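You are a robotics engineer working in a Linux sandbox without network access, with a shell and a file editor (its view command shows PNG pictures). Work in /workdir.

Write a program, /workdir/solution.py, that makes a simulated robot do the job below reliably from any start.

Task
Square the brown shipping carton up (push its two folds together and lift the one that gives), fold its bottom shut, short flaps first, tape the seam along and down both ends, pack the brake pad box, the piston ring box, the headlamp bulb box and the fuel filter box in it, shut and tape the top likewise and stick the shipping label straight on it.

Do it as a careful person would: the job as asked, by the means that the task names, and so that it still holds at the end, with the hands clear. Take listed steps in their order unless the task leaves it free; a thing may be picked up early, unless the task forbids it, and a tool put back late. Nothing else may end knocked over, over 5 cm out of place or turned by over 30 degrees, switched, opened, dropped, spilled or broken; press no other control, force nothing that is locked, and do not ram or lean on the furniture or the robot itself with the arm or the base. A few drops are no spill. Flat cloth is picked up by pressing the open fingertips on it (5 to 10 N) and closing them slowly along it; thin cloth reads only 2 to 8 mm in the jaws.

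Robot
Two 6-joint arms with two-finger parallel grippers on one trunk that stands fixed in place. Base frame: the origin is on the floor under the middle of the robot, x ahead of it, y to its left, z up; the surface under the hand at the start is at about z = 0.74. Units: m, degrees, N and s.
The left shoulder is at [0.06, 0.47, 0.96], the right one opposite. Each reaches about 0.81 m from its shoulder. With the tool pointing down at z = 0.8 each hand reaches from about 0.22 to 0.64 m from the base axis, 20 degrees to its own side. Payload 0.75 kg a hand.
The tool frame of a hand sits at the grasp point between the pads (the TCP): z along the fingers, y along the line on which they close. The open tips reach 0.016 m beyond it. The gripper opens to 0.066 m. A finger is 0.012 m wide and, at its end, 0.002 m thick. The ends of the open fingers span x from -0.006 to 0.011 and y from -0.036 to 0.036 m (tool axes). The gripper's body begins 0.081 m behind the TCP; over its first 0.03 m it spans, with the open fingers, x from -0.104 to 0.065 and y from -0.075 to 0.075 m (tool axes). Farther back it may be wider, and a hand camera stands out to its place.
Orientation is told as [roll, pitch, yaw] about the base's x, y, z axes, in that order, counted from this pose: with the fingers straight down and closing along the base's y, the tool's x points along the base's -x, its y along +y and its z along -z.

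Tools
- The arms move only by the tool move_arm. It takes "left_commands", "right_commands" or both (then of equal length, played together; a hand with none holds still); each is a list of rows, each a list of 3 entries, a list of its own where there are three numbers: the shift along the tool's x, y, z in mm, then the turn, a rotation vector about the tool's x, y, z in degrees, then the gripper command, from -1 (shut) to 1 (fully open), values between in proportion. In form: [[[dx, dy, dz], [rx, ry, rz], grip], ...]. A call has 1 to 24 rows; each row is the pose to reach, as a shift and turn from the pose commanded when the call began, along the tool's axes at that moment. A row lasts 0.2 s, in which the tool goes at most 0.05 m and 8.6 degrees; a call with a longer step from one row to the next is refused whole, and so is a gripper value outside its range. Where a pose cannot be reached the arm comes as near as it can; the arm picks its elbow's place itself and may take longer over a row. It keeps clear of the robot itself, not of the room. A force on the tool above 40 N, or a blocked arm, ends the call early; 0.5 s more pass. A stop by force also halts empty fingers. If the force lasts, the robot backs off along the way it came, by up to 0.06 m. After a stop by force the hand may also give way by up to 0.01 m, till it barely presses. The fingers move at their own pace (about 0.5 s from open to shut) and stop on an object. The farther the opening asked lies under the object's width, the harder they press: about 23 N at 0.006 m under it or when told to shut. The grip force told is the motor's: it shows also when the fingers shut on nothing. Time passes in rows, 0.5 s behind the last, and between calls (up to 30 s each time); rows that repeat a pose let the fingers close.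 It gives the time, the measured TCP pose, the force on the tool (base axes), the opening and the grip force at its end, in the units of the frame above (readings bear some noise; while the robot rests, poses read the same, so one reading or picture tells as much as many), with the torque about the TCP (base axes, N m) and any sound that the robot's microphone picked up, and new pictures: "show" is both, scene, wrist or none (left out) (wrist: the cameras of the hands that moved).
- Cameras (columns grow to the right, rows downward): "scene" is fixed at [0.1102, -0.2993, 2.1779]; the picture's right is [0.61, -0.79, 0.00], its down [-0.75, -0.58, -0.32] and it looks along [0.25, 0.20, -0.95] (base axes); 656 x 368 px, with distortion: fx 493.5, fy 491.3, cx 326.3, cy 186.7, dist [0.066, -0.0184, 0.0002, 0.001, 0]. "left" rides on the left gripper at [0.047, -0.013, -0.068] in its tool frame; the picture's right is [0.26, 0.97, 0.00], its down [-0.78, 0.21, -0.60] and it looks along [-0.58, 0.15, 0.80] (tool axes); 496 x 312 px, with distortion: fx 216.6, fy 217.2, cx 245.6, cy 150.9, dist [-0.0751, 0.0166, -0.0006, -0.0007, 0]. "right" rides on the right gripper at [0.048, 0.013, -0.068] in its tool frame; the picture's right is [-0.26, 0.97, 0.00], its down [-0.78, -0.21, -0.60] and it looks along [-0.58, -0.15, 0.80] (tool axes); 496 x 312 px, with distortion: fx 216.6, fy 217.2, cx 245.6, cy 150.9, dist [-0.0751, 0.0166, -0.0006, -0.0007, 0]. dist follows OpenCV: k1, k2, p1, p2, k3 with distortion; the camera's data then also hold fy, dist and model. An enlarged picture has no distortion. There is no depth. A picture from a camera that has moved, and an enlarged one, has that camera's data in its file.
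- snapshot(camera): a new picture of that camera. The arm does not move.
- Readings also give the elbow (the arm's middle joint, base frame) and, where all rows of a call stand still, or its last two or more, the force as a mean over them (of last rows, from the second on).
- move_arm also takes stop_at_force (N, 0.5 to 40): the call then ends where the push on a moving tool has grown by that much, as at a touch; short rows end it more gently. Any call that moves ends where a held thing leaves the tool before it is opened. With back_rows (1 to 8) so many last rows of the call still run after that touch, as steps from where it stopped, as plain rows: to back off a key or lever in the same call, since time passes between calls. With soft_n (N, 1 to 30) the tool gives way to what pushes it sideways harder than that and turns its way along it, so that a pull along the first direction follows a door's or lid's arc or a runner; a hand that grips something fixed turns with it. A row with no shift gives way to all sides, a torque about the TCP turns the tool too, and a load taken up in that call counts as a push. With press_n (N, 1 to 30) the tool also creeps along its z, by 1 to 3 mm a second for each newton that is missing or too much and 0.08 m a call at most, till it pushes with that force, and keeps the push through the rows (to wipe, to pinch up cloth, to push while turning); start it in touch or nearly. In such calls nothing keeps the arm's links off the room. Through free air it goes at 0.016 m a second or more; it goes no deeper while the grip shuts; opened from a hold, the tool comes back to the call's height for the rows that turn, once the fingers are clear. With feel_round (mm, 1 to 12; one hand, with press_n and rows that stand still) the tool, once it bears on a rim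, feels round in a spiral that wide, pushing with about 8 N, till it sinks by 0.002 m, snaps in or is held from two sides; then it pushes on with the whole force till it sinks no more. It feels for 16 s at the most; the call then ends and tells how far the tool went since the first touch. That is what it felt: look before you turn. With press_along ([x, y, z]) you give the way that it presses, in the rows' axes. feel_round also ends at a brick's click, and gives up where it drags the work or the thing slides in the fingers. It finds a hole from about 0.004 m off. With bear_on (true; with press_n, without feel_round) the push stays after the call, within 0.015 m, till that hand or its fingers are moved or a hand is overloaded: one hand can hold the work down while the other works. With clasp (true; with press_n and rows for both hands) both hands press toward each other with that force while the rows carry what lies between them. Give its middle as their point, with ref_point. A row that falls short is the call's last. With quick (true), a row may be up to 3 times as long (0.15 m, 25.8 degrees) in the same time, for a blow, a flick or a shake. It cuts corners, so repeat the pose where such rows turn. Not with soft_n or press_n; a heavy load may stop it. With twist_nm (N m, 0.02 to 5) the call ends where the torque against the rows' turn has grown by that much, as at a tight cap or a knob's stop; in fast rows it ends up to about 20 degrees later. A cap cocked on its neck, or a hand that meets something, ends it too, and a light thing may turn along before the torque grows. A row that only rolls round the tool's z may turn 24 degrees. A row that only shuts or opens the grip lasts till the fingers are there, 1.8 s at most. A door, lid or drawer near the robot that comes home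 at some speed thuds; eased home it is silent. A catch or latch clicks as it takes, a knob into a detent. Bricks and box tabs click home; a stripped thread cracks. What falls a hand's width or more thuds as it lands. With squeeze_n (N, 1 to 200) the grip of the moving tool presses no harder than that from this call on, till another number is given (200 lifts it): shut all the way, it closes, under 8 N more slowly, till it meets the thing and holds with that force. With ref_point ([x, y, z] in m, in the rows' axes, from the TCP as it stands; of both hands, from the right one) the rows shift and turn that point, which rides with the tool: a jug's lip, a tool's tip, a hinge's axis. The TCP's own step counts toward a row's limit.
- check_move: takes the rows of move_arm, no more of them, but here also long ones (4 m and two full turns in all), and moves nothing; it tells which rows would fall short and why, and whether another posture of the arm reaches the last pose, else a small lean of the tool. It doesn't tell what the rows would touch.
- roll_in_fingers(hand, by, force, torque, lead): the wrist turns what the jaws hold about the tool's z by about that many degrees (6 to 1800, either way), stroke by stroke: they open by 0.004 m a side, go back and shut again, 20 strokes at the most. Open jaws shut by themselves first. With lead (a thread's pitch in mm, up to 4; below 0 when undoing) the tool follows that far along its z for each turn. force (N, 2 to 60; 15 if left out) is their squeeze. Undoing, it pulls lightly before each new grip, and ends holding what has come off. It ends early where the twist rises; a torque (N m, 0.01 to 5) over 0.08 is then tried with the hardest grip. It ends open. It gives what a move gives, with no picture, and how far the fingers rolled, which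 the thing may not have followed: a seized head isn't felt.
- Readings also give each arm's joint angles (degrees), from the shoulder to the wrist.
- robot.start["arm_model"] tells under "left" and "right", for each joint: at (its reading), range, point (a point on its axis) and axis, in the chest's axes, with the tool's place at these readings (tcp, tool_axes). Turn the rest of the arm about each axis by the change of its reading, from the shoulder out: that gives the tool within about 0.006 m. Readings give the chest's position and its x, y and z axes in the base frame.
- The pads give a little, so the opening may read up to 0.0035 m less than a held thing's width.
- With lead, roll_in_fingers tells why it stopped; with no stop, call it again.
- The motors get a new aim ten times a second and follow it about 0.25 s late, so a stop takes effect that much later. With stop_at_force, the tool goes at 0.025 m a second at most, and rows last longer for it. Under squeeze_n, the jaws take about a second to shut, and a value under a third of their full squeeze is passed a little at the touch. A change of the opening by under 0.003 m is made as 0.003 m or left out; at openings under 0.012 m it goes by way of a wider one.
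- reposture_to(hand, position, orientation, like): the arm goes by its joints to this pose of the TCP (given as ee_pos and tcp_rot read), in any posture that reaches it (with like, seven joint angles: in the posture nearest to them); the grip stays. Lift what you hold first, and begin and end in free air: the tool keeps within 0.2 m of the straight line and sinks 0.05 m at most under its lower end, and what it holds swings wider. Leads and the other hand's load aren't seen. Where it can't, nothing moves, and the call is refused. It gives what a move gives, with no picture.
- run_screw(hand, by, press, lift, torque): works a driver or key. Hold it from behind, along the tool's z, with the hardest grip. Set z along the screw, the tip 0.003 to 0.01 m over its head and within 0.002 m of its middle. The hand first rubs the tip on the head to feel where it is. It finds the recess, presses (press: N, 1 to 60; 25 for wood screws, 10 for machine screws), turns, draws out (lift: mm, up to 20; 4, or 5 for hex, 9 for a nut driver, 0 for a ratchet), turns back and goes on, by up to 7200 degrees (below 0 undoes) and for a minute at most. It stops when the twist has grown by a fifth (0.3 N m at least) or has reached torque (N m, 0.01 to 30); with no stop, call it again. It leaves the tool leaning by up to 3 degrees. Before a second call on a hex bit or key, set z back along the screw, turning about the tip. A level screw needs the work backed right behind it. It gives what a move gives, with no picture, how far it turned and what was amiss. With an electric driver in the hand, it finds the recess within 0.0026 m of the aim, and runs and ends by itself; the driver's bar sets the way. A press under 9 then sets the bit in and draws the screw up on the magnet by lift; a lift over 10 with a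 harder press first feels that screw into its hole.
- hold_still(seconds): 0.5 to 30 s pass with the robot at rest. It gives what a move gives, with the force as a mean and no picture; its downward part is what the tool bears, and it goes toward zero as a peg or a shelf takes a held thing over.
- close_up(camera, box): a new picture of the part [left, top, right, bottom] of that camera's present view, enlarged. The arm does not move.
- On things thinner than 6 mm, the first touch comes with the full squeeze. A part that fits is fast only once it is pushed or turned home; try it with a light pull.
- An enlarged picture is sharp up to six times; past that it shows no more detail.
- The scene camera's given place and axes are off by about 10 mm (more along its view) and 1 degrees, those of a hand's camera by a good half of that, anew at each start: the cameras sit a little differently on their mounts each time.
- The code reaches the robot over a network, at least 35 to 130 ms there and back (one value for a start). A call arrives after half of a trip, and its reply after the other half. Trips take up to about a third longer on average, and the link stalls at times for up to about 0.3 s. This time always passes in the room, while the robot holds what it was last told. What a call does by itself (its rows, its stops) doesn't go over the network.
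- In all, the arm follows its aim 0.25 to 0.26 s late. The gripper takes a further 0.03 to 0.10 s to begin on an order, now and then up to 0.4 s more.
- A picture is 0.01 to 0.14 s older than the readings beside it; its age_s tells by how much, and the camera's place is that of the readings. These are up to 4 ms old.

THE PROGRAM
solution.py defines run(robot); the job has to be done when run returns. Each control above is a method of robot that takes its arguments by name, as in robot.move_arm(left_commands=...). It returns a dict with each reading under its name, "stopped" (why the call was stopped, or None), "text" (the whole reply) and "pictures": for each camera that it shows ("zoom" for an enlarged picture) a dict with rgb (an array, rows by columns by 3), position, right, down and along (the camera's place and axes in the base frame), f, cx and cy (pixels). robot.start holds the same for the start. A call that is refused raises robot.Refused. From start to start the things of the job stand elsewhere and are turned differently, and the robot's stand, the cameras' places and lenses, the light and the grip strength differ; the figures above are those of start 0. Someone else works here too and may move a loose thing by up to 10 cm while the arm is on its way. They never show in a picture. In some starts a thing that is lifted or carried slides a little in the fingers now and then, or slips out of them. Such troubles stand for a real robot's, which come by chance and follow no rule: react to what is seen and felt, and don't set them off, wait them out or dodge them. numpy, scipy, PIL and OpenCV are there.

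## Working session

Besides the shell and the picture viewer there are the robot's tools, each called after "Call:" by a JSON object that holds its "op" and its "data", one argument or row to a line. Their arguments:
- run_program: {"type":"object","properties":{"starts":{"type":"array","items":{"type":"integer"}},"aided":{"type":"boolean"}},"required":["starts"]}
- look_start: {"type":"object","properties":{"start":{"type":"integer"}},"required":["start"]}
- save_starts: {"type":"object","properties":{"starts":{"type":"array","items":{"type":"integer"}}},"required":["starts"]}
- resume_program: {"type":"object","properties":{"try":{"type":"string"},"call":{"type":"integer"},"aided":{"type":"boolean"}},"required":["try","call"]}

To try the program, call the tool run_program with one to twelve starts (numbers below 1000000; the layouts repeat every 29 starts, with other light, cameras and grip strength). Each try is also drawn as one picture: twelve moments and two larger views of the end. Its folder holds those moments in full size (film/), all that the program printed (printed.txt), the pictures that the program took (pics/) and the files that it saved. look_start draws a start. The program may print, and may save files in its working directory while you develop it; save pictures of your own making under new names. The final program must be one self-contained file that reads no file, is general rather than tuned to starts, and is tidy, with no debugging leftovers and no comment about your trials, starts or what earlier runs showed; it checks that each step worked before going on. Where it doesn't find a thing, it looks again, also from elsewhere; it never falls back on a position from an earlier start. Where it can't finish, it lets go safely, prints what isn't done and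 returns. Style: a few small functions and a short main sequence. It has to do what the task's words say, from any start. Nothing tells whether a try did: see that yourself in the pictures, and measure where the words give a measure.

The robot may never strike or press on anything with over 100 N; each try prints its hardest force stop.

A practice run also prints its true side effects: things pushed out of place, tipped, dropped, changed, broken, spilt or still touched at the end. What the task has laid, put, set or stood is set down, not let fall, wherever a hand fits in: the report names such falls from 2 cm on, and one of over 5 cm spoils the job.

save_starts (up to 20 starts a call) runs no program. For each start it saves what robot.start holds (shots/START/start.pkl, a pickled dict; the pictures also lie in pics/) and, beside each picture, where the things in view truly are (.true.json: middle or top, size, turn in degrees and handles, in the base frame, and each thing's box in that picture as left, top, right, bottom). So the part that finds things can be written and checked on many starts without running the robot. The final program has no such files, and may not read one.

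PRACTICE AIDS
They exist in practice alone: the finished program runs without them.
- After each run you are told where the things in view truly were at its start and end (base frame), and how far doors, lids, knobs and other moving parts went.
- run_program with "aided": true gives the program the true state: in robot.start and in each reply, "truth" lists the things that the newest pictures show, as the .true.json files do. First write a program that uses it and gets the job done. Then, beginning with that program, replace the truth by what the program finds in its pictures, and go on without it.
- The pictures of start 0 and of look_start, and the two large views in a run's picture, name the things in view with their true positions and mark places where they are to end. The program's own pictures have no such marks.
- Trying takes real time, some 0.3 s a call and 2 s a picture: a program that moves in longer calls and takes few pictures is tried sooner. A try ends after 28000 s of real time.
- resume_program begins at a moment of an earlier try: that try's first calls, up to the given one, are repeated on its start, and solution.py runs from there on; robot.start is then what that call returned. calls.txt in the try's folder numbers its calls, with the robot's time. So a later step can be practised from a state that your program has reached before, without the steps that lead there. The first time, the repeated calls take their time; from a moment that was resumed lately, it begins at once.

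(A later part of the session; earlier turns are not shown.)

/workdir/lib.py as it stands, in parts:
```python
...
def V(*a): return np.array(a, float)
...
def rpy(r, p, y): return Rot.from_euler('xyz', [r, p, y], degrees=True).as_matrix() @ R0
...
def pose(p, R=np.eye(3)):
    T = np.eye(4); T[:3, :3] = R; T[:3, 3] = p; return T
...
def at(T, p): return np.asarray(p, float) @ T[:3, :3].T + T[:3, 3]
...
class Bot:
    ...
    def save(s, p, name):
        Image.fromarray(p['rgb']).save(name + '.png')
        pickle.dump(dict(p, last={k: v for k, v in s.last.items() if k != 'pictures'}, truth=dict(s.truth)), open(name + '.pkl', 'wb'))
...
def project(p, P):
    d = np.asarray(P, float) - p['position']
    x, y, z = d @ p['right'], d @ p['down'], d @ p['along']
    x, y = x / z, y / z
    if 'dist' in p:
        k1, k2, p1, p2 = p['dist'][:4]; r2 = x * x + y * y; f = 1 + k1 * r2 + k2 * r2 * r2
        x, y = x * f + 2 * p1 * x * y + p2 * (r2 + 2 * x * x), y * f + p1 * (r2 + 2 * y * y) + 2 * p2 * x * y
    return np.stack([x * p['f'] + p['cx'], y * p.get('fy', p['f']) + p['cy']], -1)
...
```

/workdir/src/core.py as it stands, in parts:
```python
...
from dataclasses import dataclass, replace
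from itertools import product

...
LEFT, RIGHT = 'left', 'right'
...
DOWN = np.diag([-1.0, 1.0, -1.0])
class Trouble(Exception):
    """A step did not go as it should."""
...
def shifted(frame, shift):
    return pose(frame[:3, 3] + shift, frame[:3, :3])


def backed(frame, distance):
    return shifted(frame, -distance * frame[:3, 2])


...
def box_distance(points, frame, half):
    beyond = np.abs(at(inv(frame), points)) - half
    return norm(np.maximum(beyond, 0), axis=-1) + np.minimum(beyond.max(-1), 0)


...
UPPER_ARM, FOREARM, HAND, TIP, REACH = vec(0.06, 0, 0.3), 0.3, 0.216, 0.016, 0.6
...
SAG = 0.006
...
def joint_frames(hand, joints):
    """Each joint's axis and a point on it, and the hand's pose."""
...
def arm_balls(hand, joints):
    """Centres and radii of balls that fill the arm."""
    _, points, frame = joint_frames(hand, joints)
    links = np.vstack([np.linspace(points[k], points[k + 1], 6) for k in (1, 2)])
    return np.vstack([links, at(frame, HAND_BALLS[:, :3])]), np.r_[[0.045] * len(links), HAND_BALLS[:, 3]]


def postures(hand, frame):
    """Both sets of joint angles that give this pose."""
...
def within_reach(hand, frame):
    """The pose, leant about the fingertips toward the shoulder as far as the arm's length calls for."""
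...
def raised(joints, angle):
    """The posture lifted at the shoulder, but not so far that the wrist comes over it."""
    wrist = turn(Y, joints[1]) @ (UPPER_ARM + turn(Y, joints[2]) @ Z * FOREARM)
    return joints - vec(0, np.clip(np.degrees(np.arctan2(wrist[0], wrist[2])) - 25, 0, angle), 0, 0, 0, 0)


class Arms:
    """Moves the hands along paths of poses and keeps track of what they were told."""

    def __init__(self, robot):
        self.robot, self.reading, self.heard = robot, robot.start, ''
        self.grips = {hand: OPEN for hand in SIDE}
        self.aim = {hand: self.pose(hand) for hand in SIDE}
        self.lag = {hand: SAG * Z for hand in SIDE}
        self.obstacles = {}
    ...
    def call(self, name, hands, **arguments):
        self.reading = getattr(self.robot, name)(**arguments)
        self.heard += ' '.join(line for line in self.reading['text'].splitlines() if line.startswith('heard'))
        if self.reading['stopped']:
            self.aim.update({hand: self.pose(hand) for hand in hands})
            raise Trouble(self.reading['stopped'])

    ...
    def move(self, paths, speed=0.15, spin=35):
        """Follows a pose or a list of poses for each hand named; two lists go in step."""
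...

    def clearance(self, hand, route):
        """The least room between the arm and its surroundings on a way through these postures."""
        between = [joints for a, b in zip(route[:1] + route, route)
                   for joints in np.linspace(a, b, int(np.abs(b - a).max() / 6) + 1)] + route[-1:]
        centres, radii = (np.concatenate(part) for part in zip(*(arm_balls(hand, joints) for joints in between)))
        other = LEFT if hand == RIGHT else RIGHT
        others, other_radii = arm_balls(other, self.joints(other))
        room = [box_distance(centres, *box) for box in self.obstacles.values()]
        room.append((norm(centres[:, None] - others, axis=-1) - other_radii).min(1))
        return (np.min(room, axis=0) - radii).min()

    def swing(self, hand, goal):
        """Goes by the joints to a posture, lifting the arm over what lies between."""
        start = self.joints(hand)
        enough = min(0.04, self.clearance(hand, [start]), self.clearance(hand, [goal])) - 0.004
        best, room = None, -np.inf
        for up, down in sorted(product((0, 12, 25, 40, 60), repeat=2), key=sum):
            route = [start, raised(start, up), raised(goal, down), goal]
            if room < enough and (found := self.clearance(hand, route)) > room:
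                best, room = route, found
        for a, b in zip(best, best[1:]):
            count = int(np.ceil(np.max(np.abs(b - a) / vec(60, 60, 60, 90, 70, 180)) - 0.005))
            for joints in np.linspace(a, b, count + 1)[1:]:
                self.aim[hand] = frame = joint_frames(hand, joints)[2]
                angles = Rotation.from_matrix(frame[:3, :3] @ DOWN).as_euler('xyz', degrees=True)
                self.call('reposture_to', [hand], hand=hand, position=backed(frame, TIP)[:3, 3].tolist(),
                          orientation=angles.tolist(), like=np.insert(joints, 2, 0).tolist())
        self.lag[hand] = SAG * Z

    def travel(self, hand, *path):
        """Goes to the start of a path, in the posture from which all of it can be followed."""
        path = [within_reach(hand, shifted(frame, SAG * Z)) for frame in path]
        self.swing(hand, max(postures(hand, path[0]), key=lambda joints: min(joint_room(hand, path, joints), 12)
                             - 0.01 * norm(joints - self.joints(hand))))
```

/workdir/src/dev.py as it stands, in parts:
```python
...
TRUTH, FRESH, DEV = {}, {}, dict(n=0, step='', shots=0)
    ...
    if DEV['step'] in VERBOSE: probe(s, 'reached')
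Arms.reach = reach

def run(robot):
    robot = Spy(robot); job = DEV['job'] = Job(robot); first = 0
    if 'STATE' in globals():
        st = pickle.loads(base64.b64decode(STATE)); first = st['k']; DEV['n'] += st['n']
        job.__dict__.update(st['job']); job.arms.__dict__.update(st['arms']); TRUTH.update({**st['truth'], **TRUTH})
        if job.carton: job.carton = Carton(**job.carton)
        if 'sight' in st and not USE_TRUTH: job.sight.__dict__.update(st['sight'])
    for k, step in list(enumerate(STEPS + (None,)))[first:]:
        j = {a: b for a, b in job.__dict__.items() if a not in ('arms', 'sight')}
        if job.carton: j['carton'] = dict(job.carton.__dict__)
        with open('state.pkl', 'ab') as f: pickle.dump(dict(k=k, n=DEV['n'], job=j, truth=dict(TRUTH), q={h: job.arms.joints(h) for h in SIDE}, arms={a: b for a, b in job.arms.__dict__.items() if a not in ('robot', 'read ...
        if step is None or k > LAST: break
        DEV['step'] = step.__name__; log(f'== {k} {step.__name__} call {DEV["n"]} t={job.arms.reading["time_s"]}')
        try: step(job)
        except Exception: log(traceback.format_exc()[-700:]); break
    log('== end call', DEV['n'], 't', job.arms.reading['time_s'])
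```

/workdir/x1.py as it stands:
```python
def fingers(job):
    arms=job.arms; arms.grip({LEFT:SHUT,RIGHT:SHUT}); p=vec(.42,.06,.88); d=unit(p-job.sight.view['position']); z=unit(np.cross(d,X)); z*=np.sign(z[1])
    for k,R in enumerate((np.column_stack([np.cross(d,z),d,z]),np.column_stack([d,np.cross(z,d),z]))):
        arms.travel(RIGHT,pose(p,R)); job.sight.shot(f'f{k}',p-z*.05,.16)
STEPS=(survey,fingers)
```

```bash
cd /workdir && python3 - <<'E'
p='src/core.py'; s=open(p).read()
old=s[s.index("    def clearance(self"):s.index("    def travel(self")]
new='''    def clearance(self, hand, route):
        """The least room between the arm and its surroundings on a way through these postures."""
        centres, radii = (np.concatenate(part) for part in zip(*(arm_balls(hand, joints) for joints in between(route))))
        other = LEFT if hand == RIGHT else RIGHT
        others, other_radii = arm_balls(other, self.joints(other))
        room = [box_distance(centres, *box) for box in self.obstacles.values()]
        room.append((norm(centres[:, None] - others, axis=-1) - other_radii).min(1))
        return (np.min(room, axis=0) - radii).min()

    def reposture(self, hand, joints):
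        frame = joint_frames(hand, joints)[2]
        angles = Rotation.from_matrix(frame[:3, :3] @ DOWN).as_euler('xyz', degrees=True)
        try:
            self.call('reposture_to', [hand], hand=hand, position=backed(frame, TIP)[:3, 3].tolist(),
                      orientation=angles.tolist(), like=np.insert(joints, 2, 0).tolist())
        except self.robot.Refused as refusal:
            raise Trouble(str(refusal))
        self.aim[hand] = frame

    def swing(self, hand, goal):
        """Goes by the joints to a posture, lifting the arm over what lies between."""
        start = self.joints(hand)
        if np.allclose(start, goal):
            return
        enough = min(0.04, self.clearance(hand, [start]), self.clearance(hand, [goal])) - 0.004
        best, room = None, -np.inf
        for up, down in sorted(product((0, 12, 25, 40, 60), repeat=2), key=sum):
            route = [start, raised(start, up), raised(goal, down), goal]
            if room < enough and (found := self.clearance(hand, route)) > room:
                best, room = route, found
        self.lag[hand], path = SAG * Z, []
        # Rows cannot steer the wrist where it is straight, so that stretch is left to the joints.
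        for straight, stretch in groupby(between(best)[1:], key=lambda joints: abs(joints[4]) < 15):
            stretch = list(stretch)
            if straight:
                for joints in stretch[::-6][::-1]:
                    self.reposture(hand, joints)
            else:
                self.move({hand: [joint_frames(hand, joints)[2] for joints in stretch]}, 0.24, 42)

'''
s=s.replace(old,new).replace("self.lag[hand], path = SAG * Z, []","self.lag[hand] = SAG * Z").replace("from itertools import product","from itertools import groupby, product")
s=s.replace('''class Arms:''','''def between(route):
    """Postures a few degrees apart along a way through these."""
    return route[:1] + [joints for a, b in zip(route, route[1:])
                        for joints in np.linspace(a, b, int(np.ceil(np.abs(b - a).max() / 6)) + 1)[1:]]


class Arms:''')
s=s.replace('''        path = [within_reach(hand, shifted(frame, SAG * Z)) for frame in path]''','''        path = [within_reach(hand, frame) for frame in path]''')
open(p,'w').write(s)
p='src/dev.py'; s=open(p).read()
s=s.replace('''Arms.reach = reach
''','''Arms.reach = reach
_swing = Arms.swing
def swing(s, *a, **k):
    DEV['quiet'] = True
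    try: _swing(s, *a, **k)
    finally: DEV['quiet'] = False
Arms.swing = swing
''').replace("traceback.format_exc()[-700:]","traceback.format_exc()[-400:]")
open(p,'w').write(s)
E
./b.py -s -x x1.py
```

```text
(no output)
```

Call:
{"op": "run_program", "data": {
  "starts": [0],
  "aided": true
}}

```text
start 0: the program ran to its end; ended at 29 s after 16 calls; force stops 0; side effects: none; picture: runs/055_start0/film.png
truly, at the start (base frame, m): brake pad box middle [0.385, -0.308, 0.764], turned -11.0 degrees; brown shipping carton inside top [0.425, 0.125, 0.828], turned -90.0 degrees; piston ring box middle [0.372, -0.407, 0.76], turned -4.0 degrees; headlamp bulb box middle [0.534, -0.327, 0.769], turned -6.0 degrees; fuel filter box middle [0.521, -0.426, 0.768], turned -9.0 degrees; shipping label middle [0.555, 0.522, 0.824], turned -90.0 degrees; brown shipping carton left bottom flap middle [0.38, 0.16, 0.749], turned to 0.0 degrees (shut 90.0, open 0.0); brown shipping carton front bottom flap middle [0.376, 0.125, 0.742], turned to 0.0 degrees (shut 90.0, open 0.0); brown shipping carton left wall middle [0.47, 0.16, 0.749], turned to 2.0 degrees (shut 90.0, open 0.0); brown shipping carton back bottom flap middle [0.376, -0.045, 0.752], turned to 0.0 degrees (shut 90.0, open 0.0); brown shipping carton back wall middle [0.47, -0.045, 0.752], turned to 178.0 degrees (shut 90.0, open 0.0); brown shipping carton left top flap middle [0.56, 0.16, 0.749], turned to 0.0 degrees (shut 90.0, open 0.0); brown shipping carton front top flap middle [0.564, 0.125, 0.742], turned to 0.0 degrees (shut 90.0, open 0.0); brown shipping carton back top flap middle [0.564, -0.045, 0.752], turned to 0.0 degrees (shut 90.0, open 0.0); spares board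 middle [0.463, -0.368, 0.75], turned -97.0 degrees; red tape gun middle [0.494, 0.375, 0.778], turned 0.0 degrees
truly, at the end (base frame, m): brown shipping carton middle [0.47, 0.125, 0.742], turned -90.0 degrees; brake pad box middle [0.385, -0.308, 0.764], turned -11.0 degrees; brown shipping carton inside top [0.425, 0.125, 0.828], turned -90.0 degrees; piston ring box middle [0.372, -0.407, 0.76], turned -4.0 degrees; headlamp bulb box middle [0.534, -0.327, 0.769], turned -6.0 degrees; fuel filter box middle [0.521, -0.426, 0.768], turned -9.0 degrees; shipping label middle [0.555, 0.522, 0.824], turned -90.0 degrees; brown shipping carton front bottom flap middle [0.376, 0.125, 0.742], turned to 0.0 degrees (shut 90.0, open 0.0); brown shipping carton back bottom flap middle [0.376, -0.045, 0.752], turned to 0.0 degrees (shut 90.0, open 0.0); brown shipping carton back wall middle [0.47, -0.045, 0.752], turned to 178.0 degrees (shut 90.0, open 0.0); brown shipping carton left bottom flap middle [0.38, 0.16, 0.749], turned to 0.0 degrees (shut 90.0, open 0.0); brown shipping carton left wall middle [0.47, 0.16, 0.749], turned to 2.0 degrees (shut 90.0, open 0.0); brown shipping carton right wall middle [0.47, -0.08, 0.745], turned to 2.0 degrees (shut 90.0, open 0.0); brown shipping carton front top flap middle [0.564, 0.125, 0.742], turned to 0.0 degrees (shut 90.0, open 0.0); brown shipping carton back top flap middle [0.564, -0.045, 0.752], turned to 0.0 degrees (shut 90.0, open 0.0); brown shipping carton left top flap middle [0.56, 0.16, 0.749], turned to 0.0 degrees (shut 90.0, open 0.0)
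truly, parts that move: brown shipping carton left bottom flap turns from 90 (shut) to 0 (open) degrees: 0 at the start, 0 to 0 on the way, 0 at the end; brown shipping carton front bottom flap turns from 90 (shut) to 0 (open) degrees: 0 at the start, 0 to 0 on the way, 0 at the end; brown shipping carton left wall turns from 90 (shut) to 0 (open) degrees: 2 at the start, 2 to 2 on the way, 2 at the end; brown shipping carton back bottom flap turns from 90 (shut) to 0 (open) degrees: 0 at the start, 0 to 0 on the way, 0 at the end; brown shipping carton back wall turns from 90 (shut) to 0 (open) degrees: 178 at the start, 178 to 178 on the way, 178 at the end; brown shipping carton left top flap turns from 90 (shut) to 0 (open) degrees: 0 at the start, 0 to 0 on the way, 0 at the end; brown shipping carton front top flap turns from 90 (shut) to 0 (open) degrees: 0 at the start, 0 to 0 on the way, 0 at the end; brown shipping carton back top flap turns from 90 (shut) to 0 (open) degrees: 0 at the start, 0 to 0 on the way, 0 at the end
```

```bash
cd /workdir && cat runs/055_start0/log.txt; python3 - <<'E'
from lib import *
import glob
out=[]
for k in (0,1):
    d=pickle.load(open(glob.glob(f'runs/055_start0/*_f{k}.pkl')[0],'rb')); p=d['zoom']; l=d['last']; T=pose(l['right_ee_pos'],rpy(*l['right_tcp_rot']))@pose(V(0,0,.016))
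    s=np.arange(-.17,.05,.0004); t=np.arange(-.12,.12,.0004); S,U=np.meshgrid(s,t)
    P=at(T,np.stack([U*(k==0),U*(k==1),S],-1)); uv=project(p,P).astype(np.float32)
    im=cv2.remap(p['rgb'],uv[...,0],uv[...,1],cv2.INTER_LINEAR); im=(255*(im/255)**.7).astype(np.uint8)
    im[::25,::3]=(0,255,255); im[::3,::25]=(0,255,255); out.append(im)
Image.fromarray(np.hstack(out)).save('v/m.png')
E
```

```text
== 0 survey call 1 t=0.0
== 1 fingers call 5 t=5.4
== end call 16 t 28.8
```

View /workdir/v/m.png

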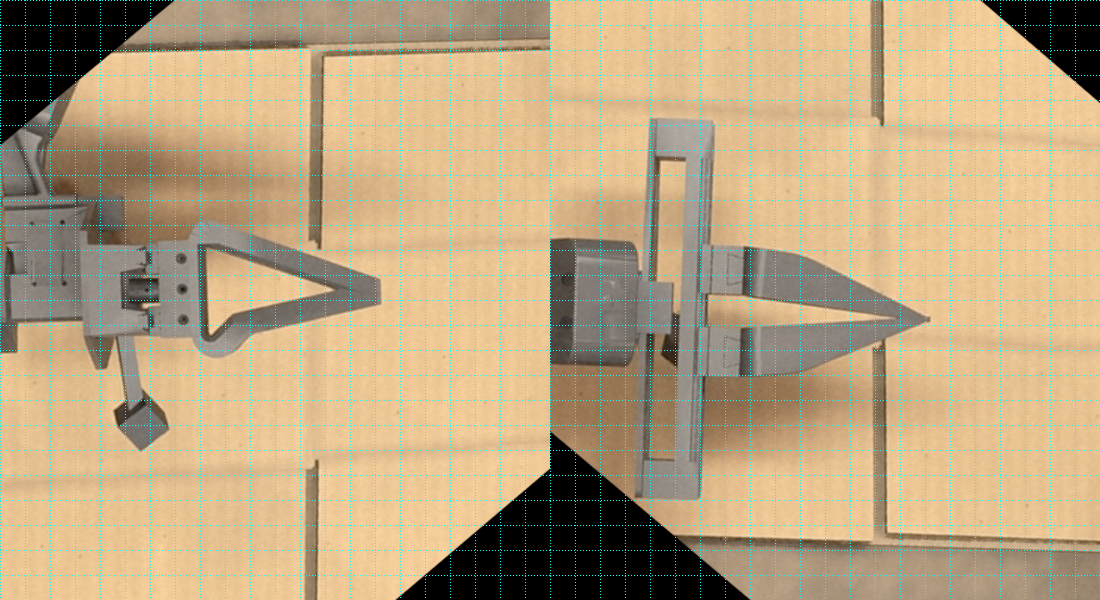

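```bash
cd /workdir; ls; wc -l src/*; cat src/core.py
```

```text
__pycache__
b.py
br.py
dry.py
dry2.py
e1.py
e10.py
e11.py
e12.py
e13.py
e14.py
e15.py
e16.py
e17.py
e18.py
e19.py
e2.py
e20.py
e21.py
e3.py
e4.py
e5.py
e6.py
e7.py
e8.py
e9.py
k1.py
k2.py
lay.py
lib.py
mk.sh
mont.py
pics
rect.py
runs
shots
solution.py
src
start0
v
x1.py
  307 src/core.py
  136 src/dev.py
  186 src/job.py
   52 src/things.py
  681 total
"""Squares up a shipping carton, tapes its bottom, packs it, tapes its top and labels it.

Lengths are in metres, angles in degrees and poses are 4 x 4 matrices in the base frame.
A hand's pose is that of the point between its fingertips.
"""
from dataclasses import dataclass, replace
from itertools import groupby, product

import cv2
import numpy as np
from numpy.linalg import inv, norm
from scipy.spatial.transform import Rotation

X, Y, Z = np.eye(3)
LEFT, RIGHT = 'left', 'right'
SIDE = {LEFT: 1, RIGHT: -1}
SHUT, OPEN = -1.0, 1.0
TABLE = 0.74
DOWN = np.diag([-1.0, 1.0, -1.0])


class Trouble(Exception):
    """A step did not go as it should."""


# ---------------------------------------------------------------- geometry

def vec(*values):
    return np.array(values, float)


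def unit(v):
    return v / norm(v)


def heading(az):
    return vec(np.cos(np.radians(az)), np.sin(np.radians(az)), 0)


def azimuth(v):
    return np.degrees(np.arctan2(v[1], v[0]))


def wrapped(angle, period=360):
    return (angle + period / 2) % period - period / 2


def turn(axis, angle):
    return cv2.Rodrigues(unit(axis) * np.radians(angle))[0]


def turn_vector(rotation):
    return Rotation.from_matrix(rotation).as_rotvec(degrees=True)


def lean(az, tilt, roll=0):
    """Fingers `tilt` off straight down toward `az`; with no roll they close level, camera below."""
    return turn(Z, az) @ turn(Y, -tilt) @ DOWN @ turn(Z, roll)


def pose(point, rotation=np.eye(3)):
    frame = np.eye(4)
    frame[:3, :3], frame[:3, 3] = rotation, point
    return frame


def at(frame, points):
    return np.asarray(points, float) @ frame[:3, :3].T + frame[:3, 3]


def shifted(frame, shift):
    return pose(frame[:3, 3] + shift, frame[:3, :3])


def backed(frame, distance):
    return shifted(frame, -distance * frame[:3, 2])


def blend(a, b, share):
    rotation = cv2.Rodrigues(np.radians(turn_vector(a[:3, :3].T @ b[:3, :3])) * share)[0]
    return pose(a[:3, 3] + share * (b[:3, 3] - a[:3, 3]), a[:3, :3] @ rotation)


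def apart(a, b):
    return norm(a[:3, 3] - b[:3, 3]), norm(turn_vector(a[:3, :3].T @ b[:3, :3]))


def sweep(first, last, step=10):
    return np.linspace(first, last, int(abs(last - first) / step) + 2)


def box_distance(points, frame, half):
    beyond = np.abs(at(inv(frame), points)) - half
    return norm(np.maximum(beyond, 0), axis=-1) + np.minimum(beyond.max(-1), 0)


# ---------------------------------------------------------------- the arms

SHOULDER = {hand: vec(0.06, 0.47 * side, 0.96) for hand, side in SIDE.items()}
UPPER_ARM, FOREARM, HAND, TIP, REACH = vec(0.06, 0, 0.3), 0.3, 0.216, 0.016, 0.6
LOWEST, HIGHEST = vec(-175, -104, 2, -175, -105, -175), vec(175, 70, 178, 175, 126, 175)
STIFFNESS = vec(80, 210, 210, 25, 80, 8)  # N m per radian
SAG = 0.006
HAND_BALLS = np.array([(0, y, z, r) for y, z, r in ((0, -0.16, 0.04), (0, -0.216, 0.04))]
                      + [(0, s * y, z, r) for s in (-1, 1) for y, z, r in
                         ((0.03, -0.008, 0.008), (0.03, -0.055, 0.02), (0.055, -0.118, 0.028))]
                      + [(-0.08, 0, -0.115, 0.028), (0.04, 0, -0.115, 0.028)])


def joint_frames(hand, joints):
    """Each joint's axis and a point on it, and the hand's pose."""
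    roll = -SIDE[hand] * Z
    point, rotation, axes, points = SHOULDER[hand], np.eye(3), [], []
    links = (0 * Z, UPPER_ARM, FOREARM * Z, 0 * Z, 0 * Z, HAND * Z)
    for angle, axis, link in zip(joints, (roll, Y, Y, roll, Y, roll), links):
        axes.append(rotation @ axis)
        points.append(point)
        rotation = rotation @ turn(axis, angle)
        point = point + rotation @ link
    return np.array(axes), np.array(points), pose(point, rotation)


def arm_balls(hand, joints):
    """Centres and radii of balls that fill the arm."""
    _, points, frame = joint_frames(hand, joints)
    links = np.vstack([np.linspace(points[k], points[k + 1], 6) for k in (1, 2)])
    return np.vstack([links, at(frame, HAND_BALLS[:, :3])]), np.r_[[0.045] * len(links), HAND_BALLS[:, 3]]


def postures(hand, frame):
    """Both sets of joint angles that give this pose."""
    side, upper = SIDE[hand], norm(UPPER_ARM)
    wrist = frame[:3, 3] - HAND * frame[:3, 2] - SHOULDER[hand]
    span = min(norm(wrist), upper + FOREARM - 1e-6)
    rise = np.arctan2(norm(wrist[:2]), wrist[2]) - np.arccos((upper ** 2 + span ** 2 - FOREARM ** 2) / (2 * upper * span))
    bend = np.arccos((span ** 2 - upper ** 2 - FOREARM ** 2) / (2 * upper * FOREARM))
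    crank = np.arctan2(UPPER_ARM[0], UPPER_ARM[2])
    arm = vec(-side * azimuth(wrist), np.degrees(rise - crank), np.degrees(bend + crank))
    rest = (turn(Z, azimuth(wrist)) @ turn(Y, arm[1] + arm[2])).T @ frame[:3, :3]
    first, last = -side * azimuth(rest[:, 2]), -side * azimuth(rest[2] * vec(-1, 1, 1))
    pitch = np.degrees(np.arccos(np.clip(rest[2, 2], -1, 1)))
    return np.r_[arm, first, pitch, last], np.r_[arm, wrapped(first + 180), -pitch, wrapped(last + 180)]


def following(hand, frame, joints):
    """The posture for this pose that a smooth move from these joint angles ends in."""
    return joints + min((wrapped(other - joints) for other in postures(hand, frame)), key=norm)


def joint_room(hand, path, joints):
    """How far the joints stay from their limits along a path begun in this posture."""
    room = np.inf
    for a, b in zip(path[:1] + path, path):
        for share in np.linspace(0, 1, int(apart(a, b)[1] / 15) + 2)[1:]:
            joints = following(hand, blend(a, b, share), joints)
            room = min(room, *(joints - LOWEST), *(HIGHEST - joints))
    return room


def within_reach(hand, frame):
    """The pose, leant about the fingertips toward the shoulder as far as the arm's length calls for."""
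    home = SHOULDER[hand] - frame[:3, 3]
    allowed = np.arccos(np.clip((home @ home + HAND ** 2 - REACH ** 2) / (2 * HAND * norm(home)), -1, 1))
    excess = np.arccos(np.clip(-frame[:3, 2] @ unit(home), -1, 1)) - allowed
    if excess <= 0:
        return frame
    return pose(frame[:3, 3], turn(np.cross(home, frame[:3, 2]), np.degrees(excess)) @ frame[:3, :3])


def raised(joints, angle):
    """The posture lifted at the shoulder, but not so far that the wrist comes over it."""
    wrist = turn(Y, joints[1]) @ (UPPER_ARM + turn(Y, joints[2]) @ Z * FOREARM)
    return joints - vec(0, np.clip(np.degrees(np.arctan2(wrist[0], wrist[2])) - 25, 0, angle), 0, 0, 0, 0)


def between(route):
    """Postures a few degrees apart along a way through these."""
    return route[:1] + [joints for a, b in zip(route, route[1:])
                        for joints in np.linspace(a, b, int(np.ceil(np.abs(b - a).max() / 6)) + 1)[1:]]


class Arms:
    """Moves the hands along paths of poses and keeps track of what they were told."""

    def __init__(self, robot):
        self.robot, self.reading, self.heard = robot, robot.start, ''
        self.grips = {hand: OPEN for hand in SIDE}
        self.aim = {hand: self.pose(hand) for hand in SIDE}
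        self.lag = {hand: SAG * Z for hand in SIDE}
        self.obstacles = {}

    def pose(self, hand):
        rotation = Rotation.from_euler('xyz', self.reading[hand + '_tcp_rot'], degrees=True).as_matrix()
        return backed(pose(self.reading[hand + '_ee_pos'], rotation @ DOWN), -TIP)

    def joints(self, hand):
        return np.delete(self.reading[hand + '_joint angles'], 2).astype(float)

    def opening(self, hand):
        return self.reading[hand + '_finger_gap']

    def goal(self, hand):
        return shifted(self.aim[hand], -self.lag[hand])

    def call(self, name, hands, **arguments):
        self.reading = getattr(self.robot, name)(**arguments)
        self.heard += ' '.join(line for line in self.reading['text'].splitlines() if line.startswith('heard'))
        if self.reading['stopped']:
            self.aim.update({hand: self.pose(hand) for hand in hands})
            raise Trouble(self.reading['stopped'])

    def play(self, rows):
        """Sends one pose for each row and hand."""
        for first in range(0, len(next(iter(rows.values()))), 24):
            commands = {}
            for hand, frames in rows.items():
                start = inv(backed(self.aim[hand], TIP))
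                steps = [start @ backed(frame, TIP) for frame in frames[first:first + 24]]
                commands[hand + '_commands'] = [
                    [(1000 * step[:3, 3]).tolist(), turn_vector(step[:3, :3]).tolist(), self.grips[hand]] for step in steps]
                self.aim[hand] = frames[first:first + 24][-1]
            self.call('move_arm', rows, **commands)

    def move(self, paths, speed=0.15, spin=35):
        """Follows a pose or a list of poses for each hand named; two lists go in step."""
        paths = {hand: [self.aim[hand]] + [within_reach(hand, shifted(frame, self.lag[hand]))
                                           for frame in np.reshape(path, (-1, 4, 4))] for hand, path in paths.items()}
        rows = {hand: [] for hand in paths}
        for k in range(1, len(next(iter(paths.values())))):
            seconds = max(max(np.divide(apart(path[k - 1], path[k]), (speed, spin))) for path in paths.values())
            count = max(1, int(np.ceil(seconds / 0.2)))
            for hand, path in paths.items():
                rows[hand] += [blend(path[k - 1], path[k], (row + 1) / count) for row in range(count)]
        self.play(rows)

    def shift(self, shifts, speed=0.15):
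        self.move({hand: shifted(self.goal(hand), shift) for hand, shift in shifts.items()}, speed)

    def reach(self, paths, speed=0.12, tolerance=0.002):
        """Moves through free air and then makes up for the sag and friction of the joints."""
        self.move(paths, speed)
        goals = {hand: self.goal(hand) for hand in paths}
        for _ in range(3):
            errors = {hand: goal[:3, 3] - self.pose(hand)[:3, 3] for hand, goal in goals.items()}
            errors = {hand: error for hand, error in errors.items() if norm(error) > tolerance}
            if not errors:
                break
            for hand, error in errors.items():
                self.lag[hand] = np.clip(self.lag[hand] + 0.8 * error, -0.025, 0.025)
            self.move({hand: goals[hand] for hand in errors})

    def pushing(self, hand, frame, force):
        """The pose to aim for so that the soft joints push with this force at `frame`."""
        axes, points, _ = joint_frames(hand, following(hand, frame, self.joints(hand)))
        levers = np.cross(axes, frame[:3, 3] - points)
        give = levers @ force / STIFFNESS
        return pose(frame[:3, 3] + give @ levers, cv2.Rodrigues(give @ axes)[0] @ frame[:3, :3])

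    def grip(self, grips, rows=3):
        self.grips.update({hand: float(grip) for hand, grip in grips.items()})
        self.play({hand: [self.aim[hand]] * rows for hand in grips})

    def clearance(self, hand, route):
        """The least room between the arm and its surroundings on a way through these postures."""
        centres, radii = (np.concatenate(part) for part in zip(*(arm_balls(hand, joints) for joints in between(route))))
        other = LEFT if hand == RIGHT else RIGHT
        others, other_radii = arm_balls(other, self.joints(other))
        room = [box_distance(centres, *box) for box in self.obstacles.values()]
        room.append((norm(centres[:, None] - others, axis=-1) - other_radii).min(1))
        return (np.min(room, axis=0) - radii).min()

    def reposture(self, hand, joints):
        frame = joint_frames(hand, joints)[2]
        angles = Rotation.from_matrix(frame[:3, :3] @ DOWN).as_euler('xyz', degrees=True)
        try:
            self.call('reposture_to', [hand], hand=hand, position=backed(frame, TIP)[:3, 3].tolist(),
                      orientation=angles.tolist(), like=np.insert(joints, 2, 0).tolist())
        except self.robot.Refused as refusal:
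            raise Trouble(str(refusal))
        self.aim[hand] = frame

    def swing(self, hand, goal):
        """Goes by the joints to a posture, lifting the arm over what lies between."""
        start = self.joints(hand)
        if np.allclose(start, goal):
            return
        enough = min(0.04, self.clearance(hand, [start]), self.clearance(hand, [goal])) - 0.004
        best, room = None, -np.inf
        for up, down in sorted(product((0, 12, 25, 40, 60), repeat=2), key=sum):
            route = [start, raised(start, up), raised(goal, down), goal]
            if room < enough and (found := self.clearance(hand, route)) > room:
                best, room = route, found
        self.lag[hand] = SAG * Z
        # Rows cannot steer the wrist where it is straight, so that stretch is left to the joints.
        for straight, stretch in groupby(between(best)[1:], key=lambda joints: abs(joints[4]) < 15):
            stretch = list(stretch)
            if straight:
                for joints in stretch[::-6][::-1]:
                    self.reposture(hand, joints)
            else:
                self.move({hand: [joint_frames(hand, joints)[2] for joints in stretch]}, 0.24, 42)

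    def travel(self, hand, *path):
        """Goes to the start of a path, in the posture from which all of it can be followed."""
        path = [within_reach(hand, frame) for frame in path]
        self.swing(hand, max(postures(hand, path[0]), key=lambda joints: min(joint_room(hand, path, joints), 12)
                             - 0.01 * norm(joints - self.joints(hand))))
```

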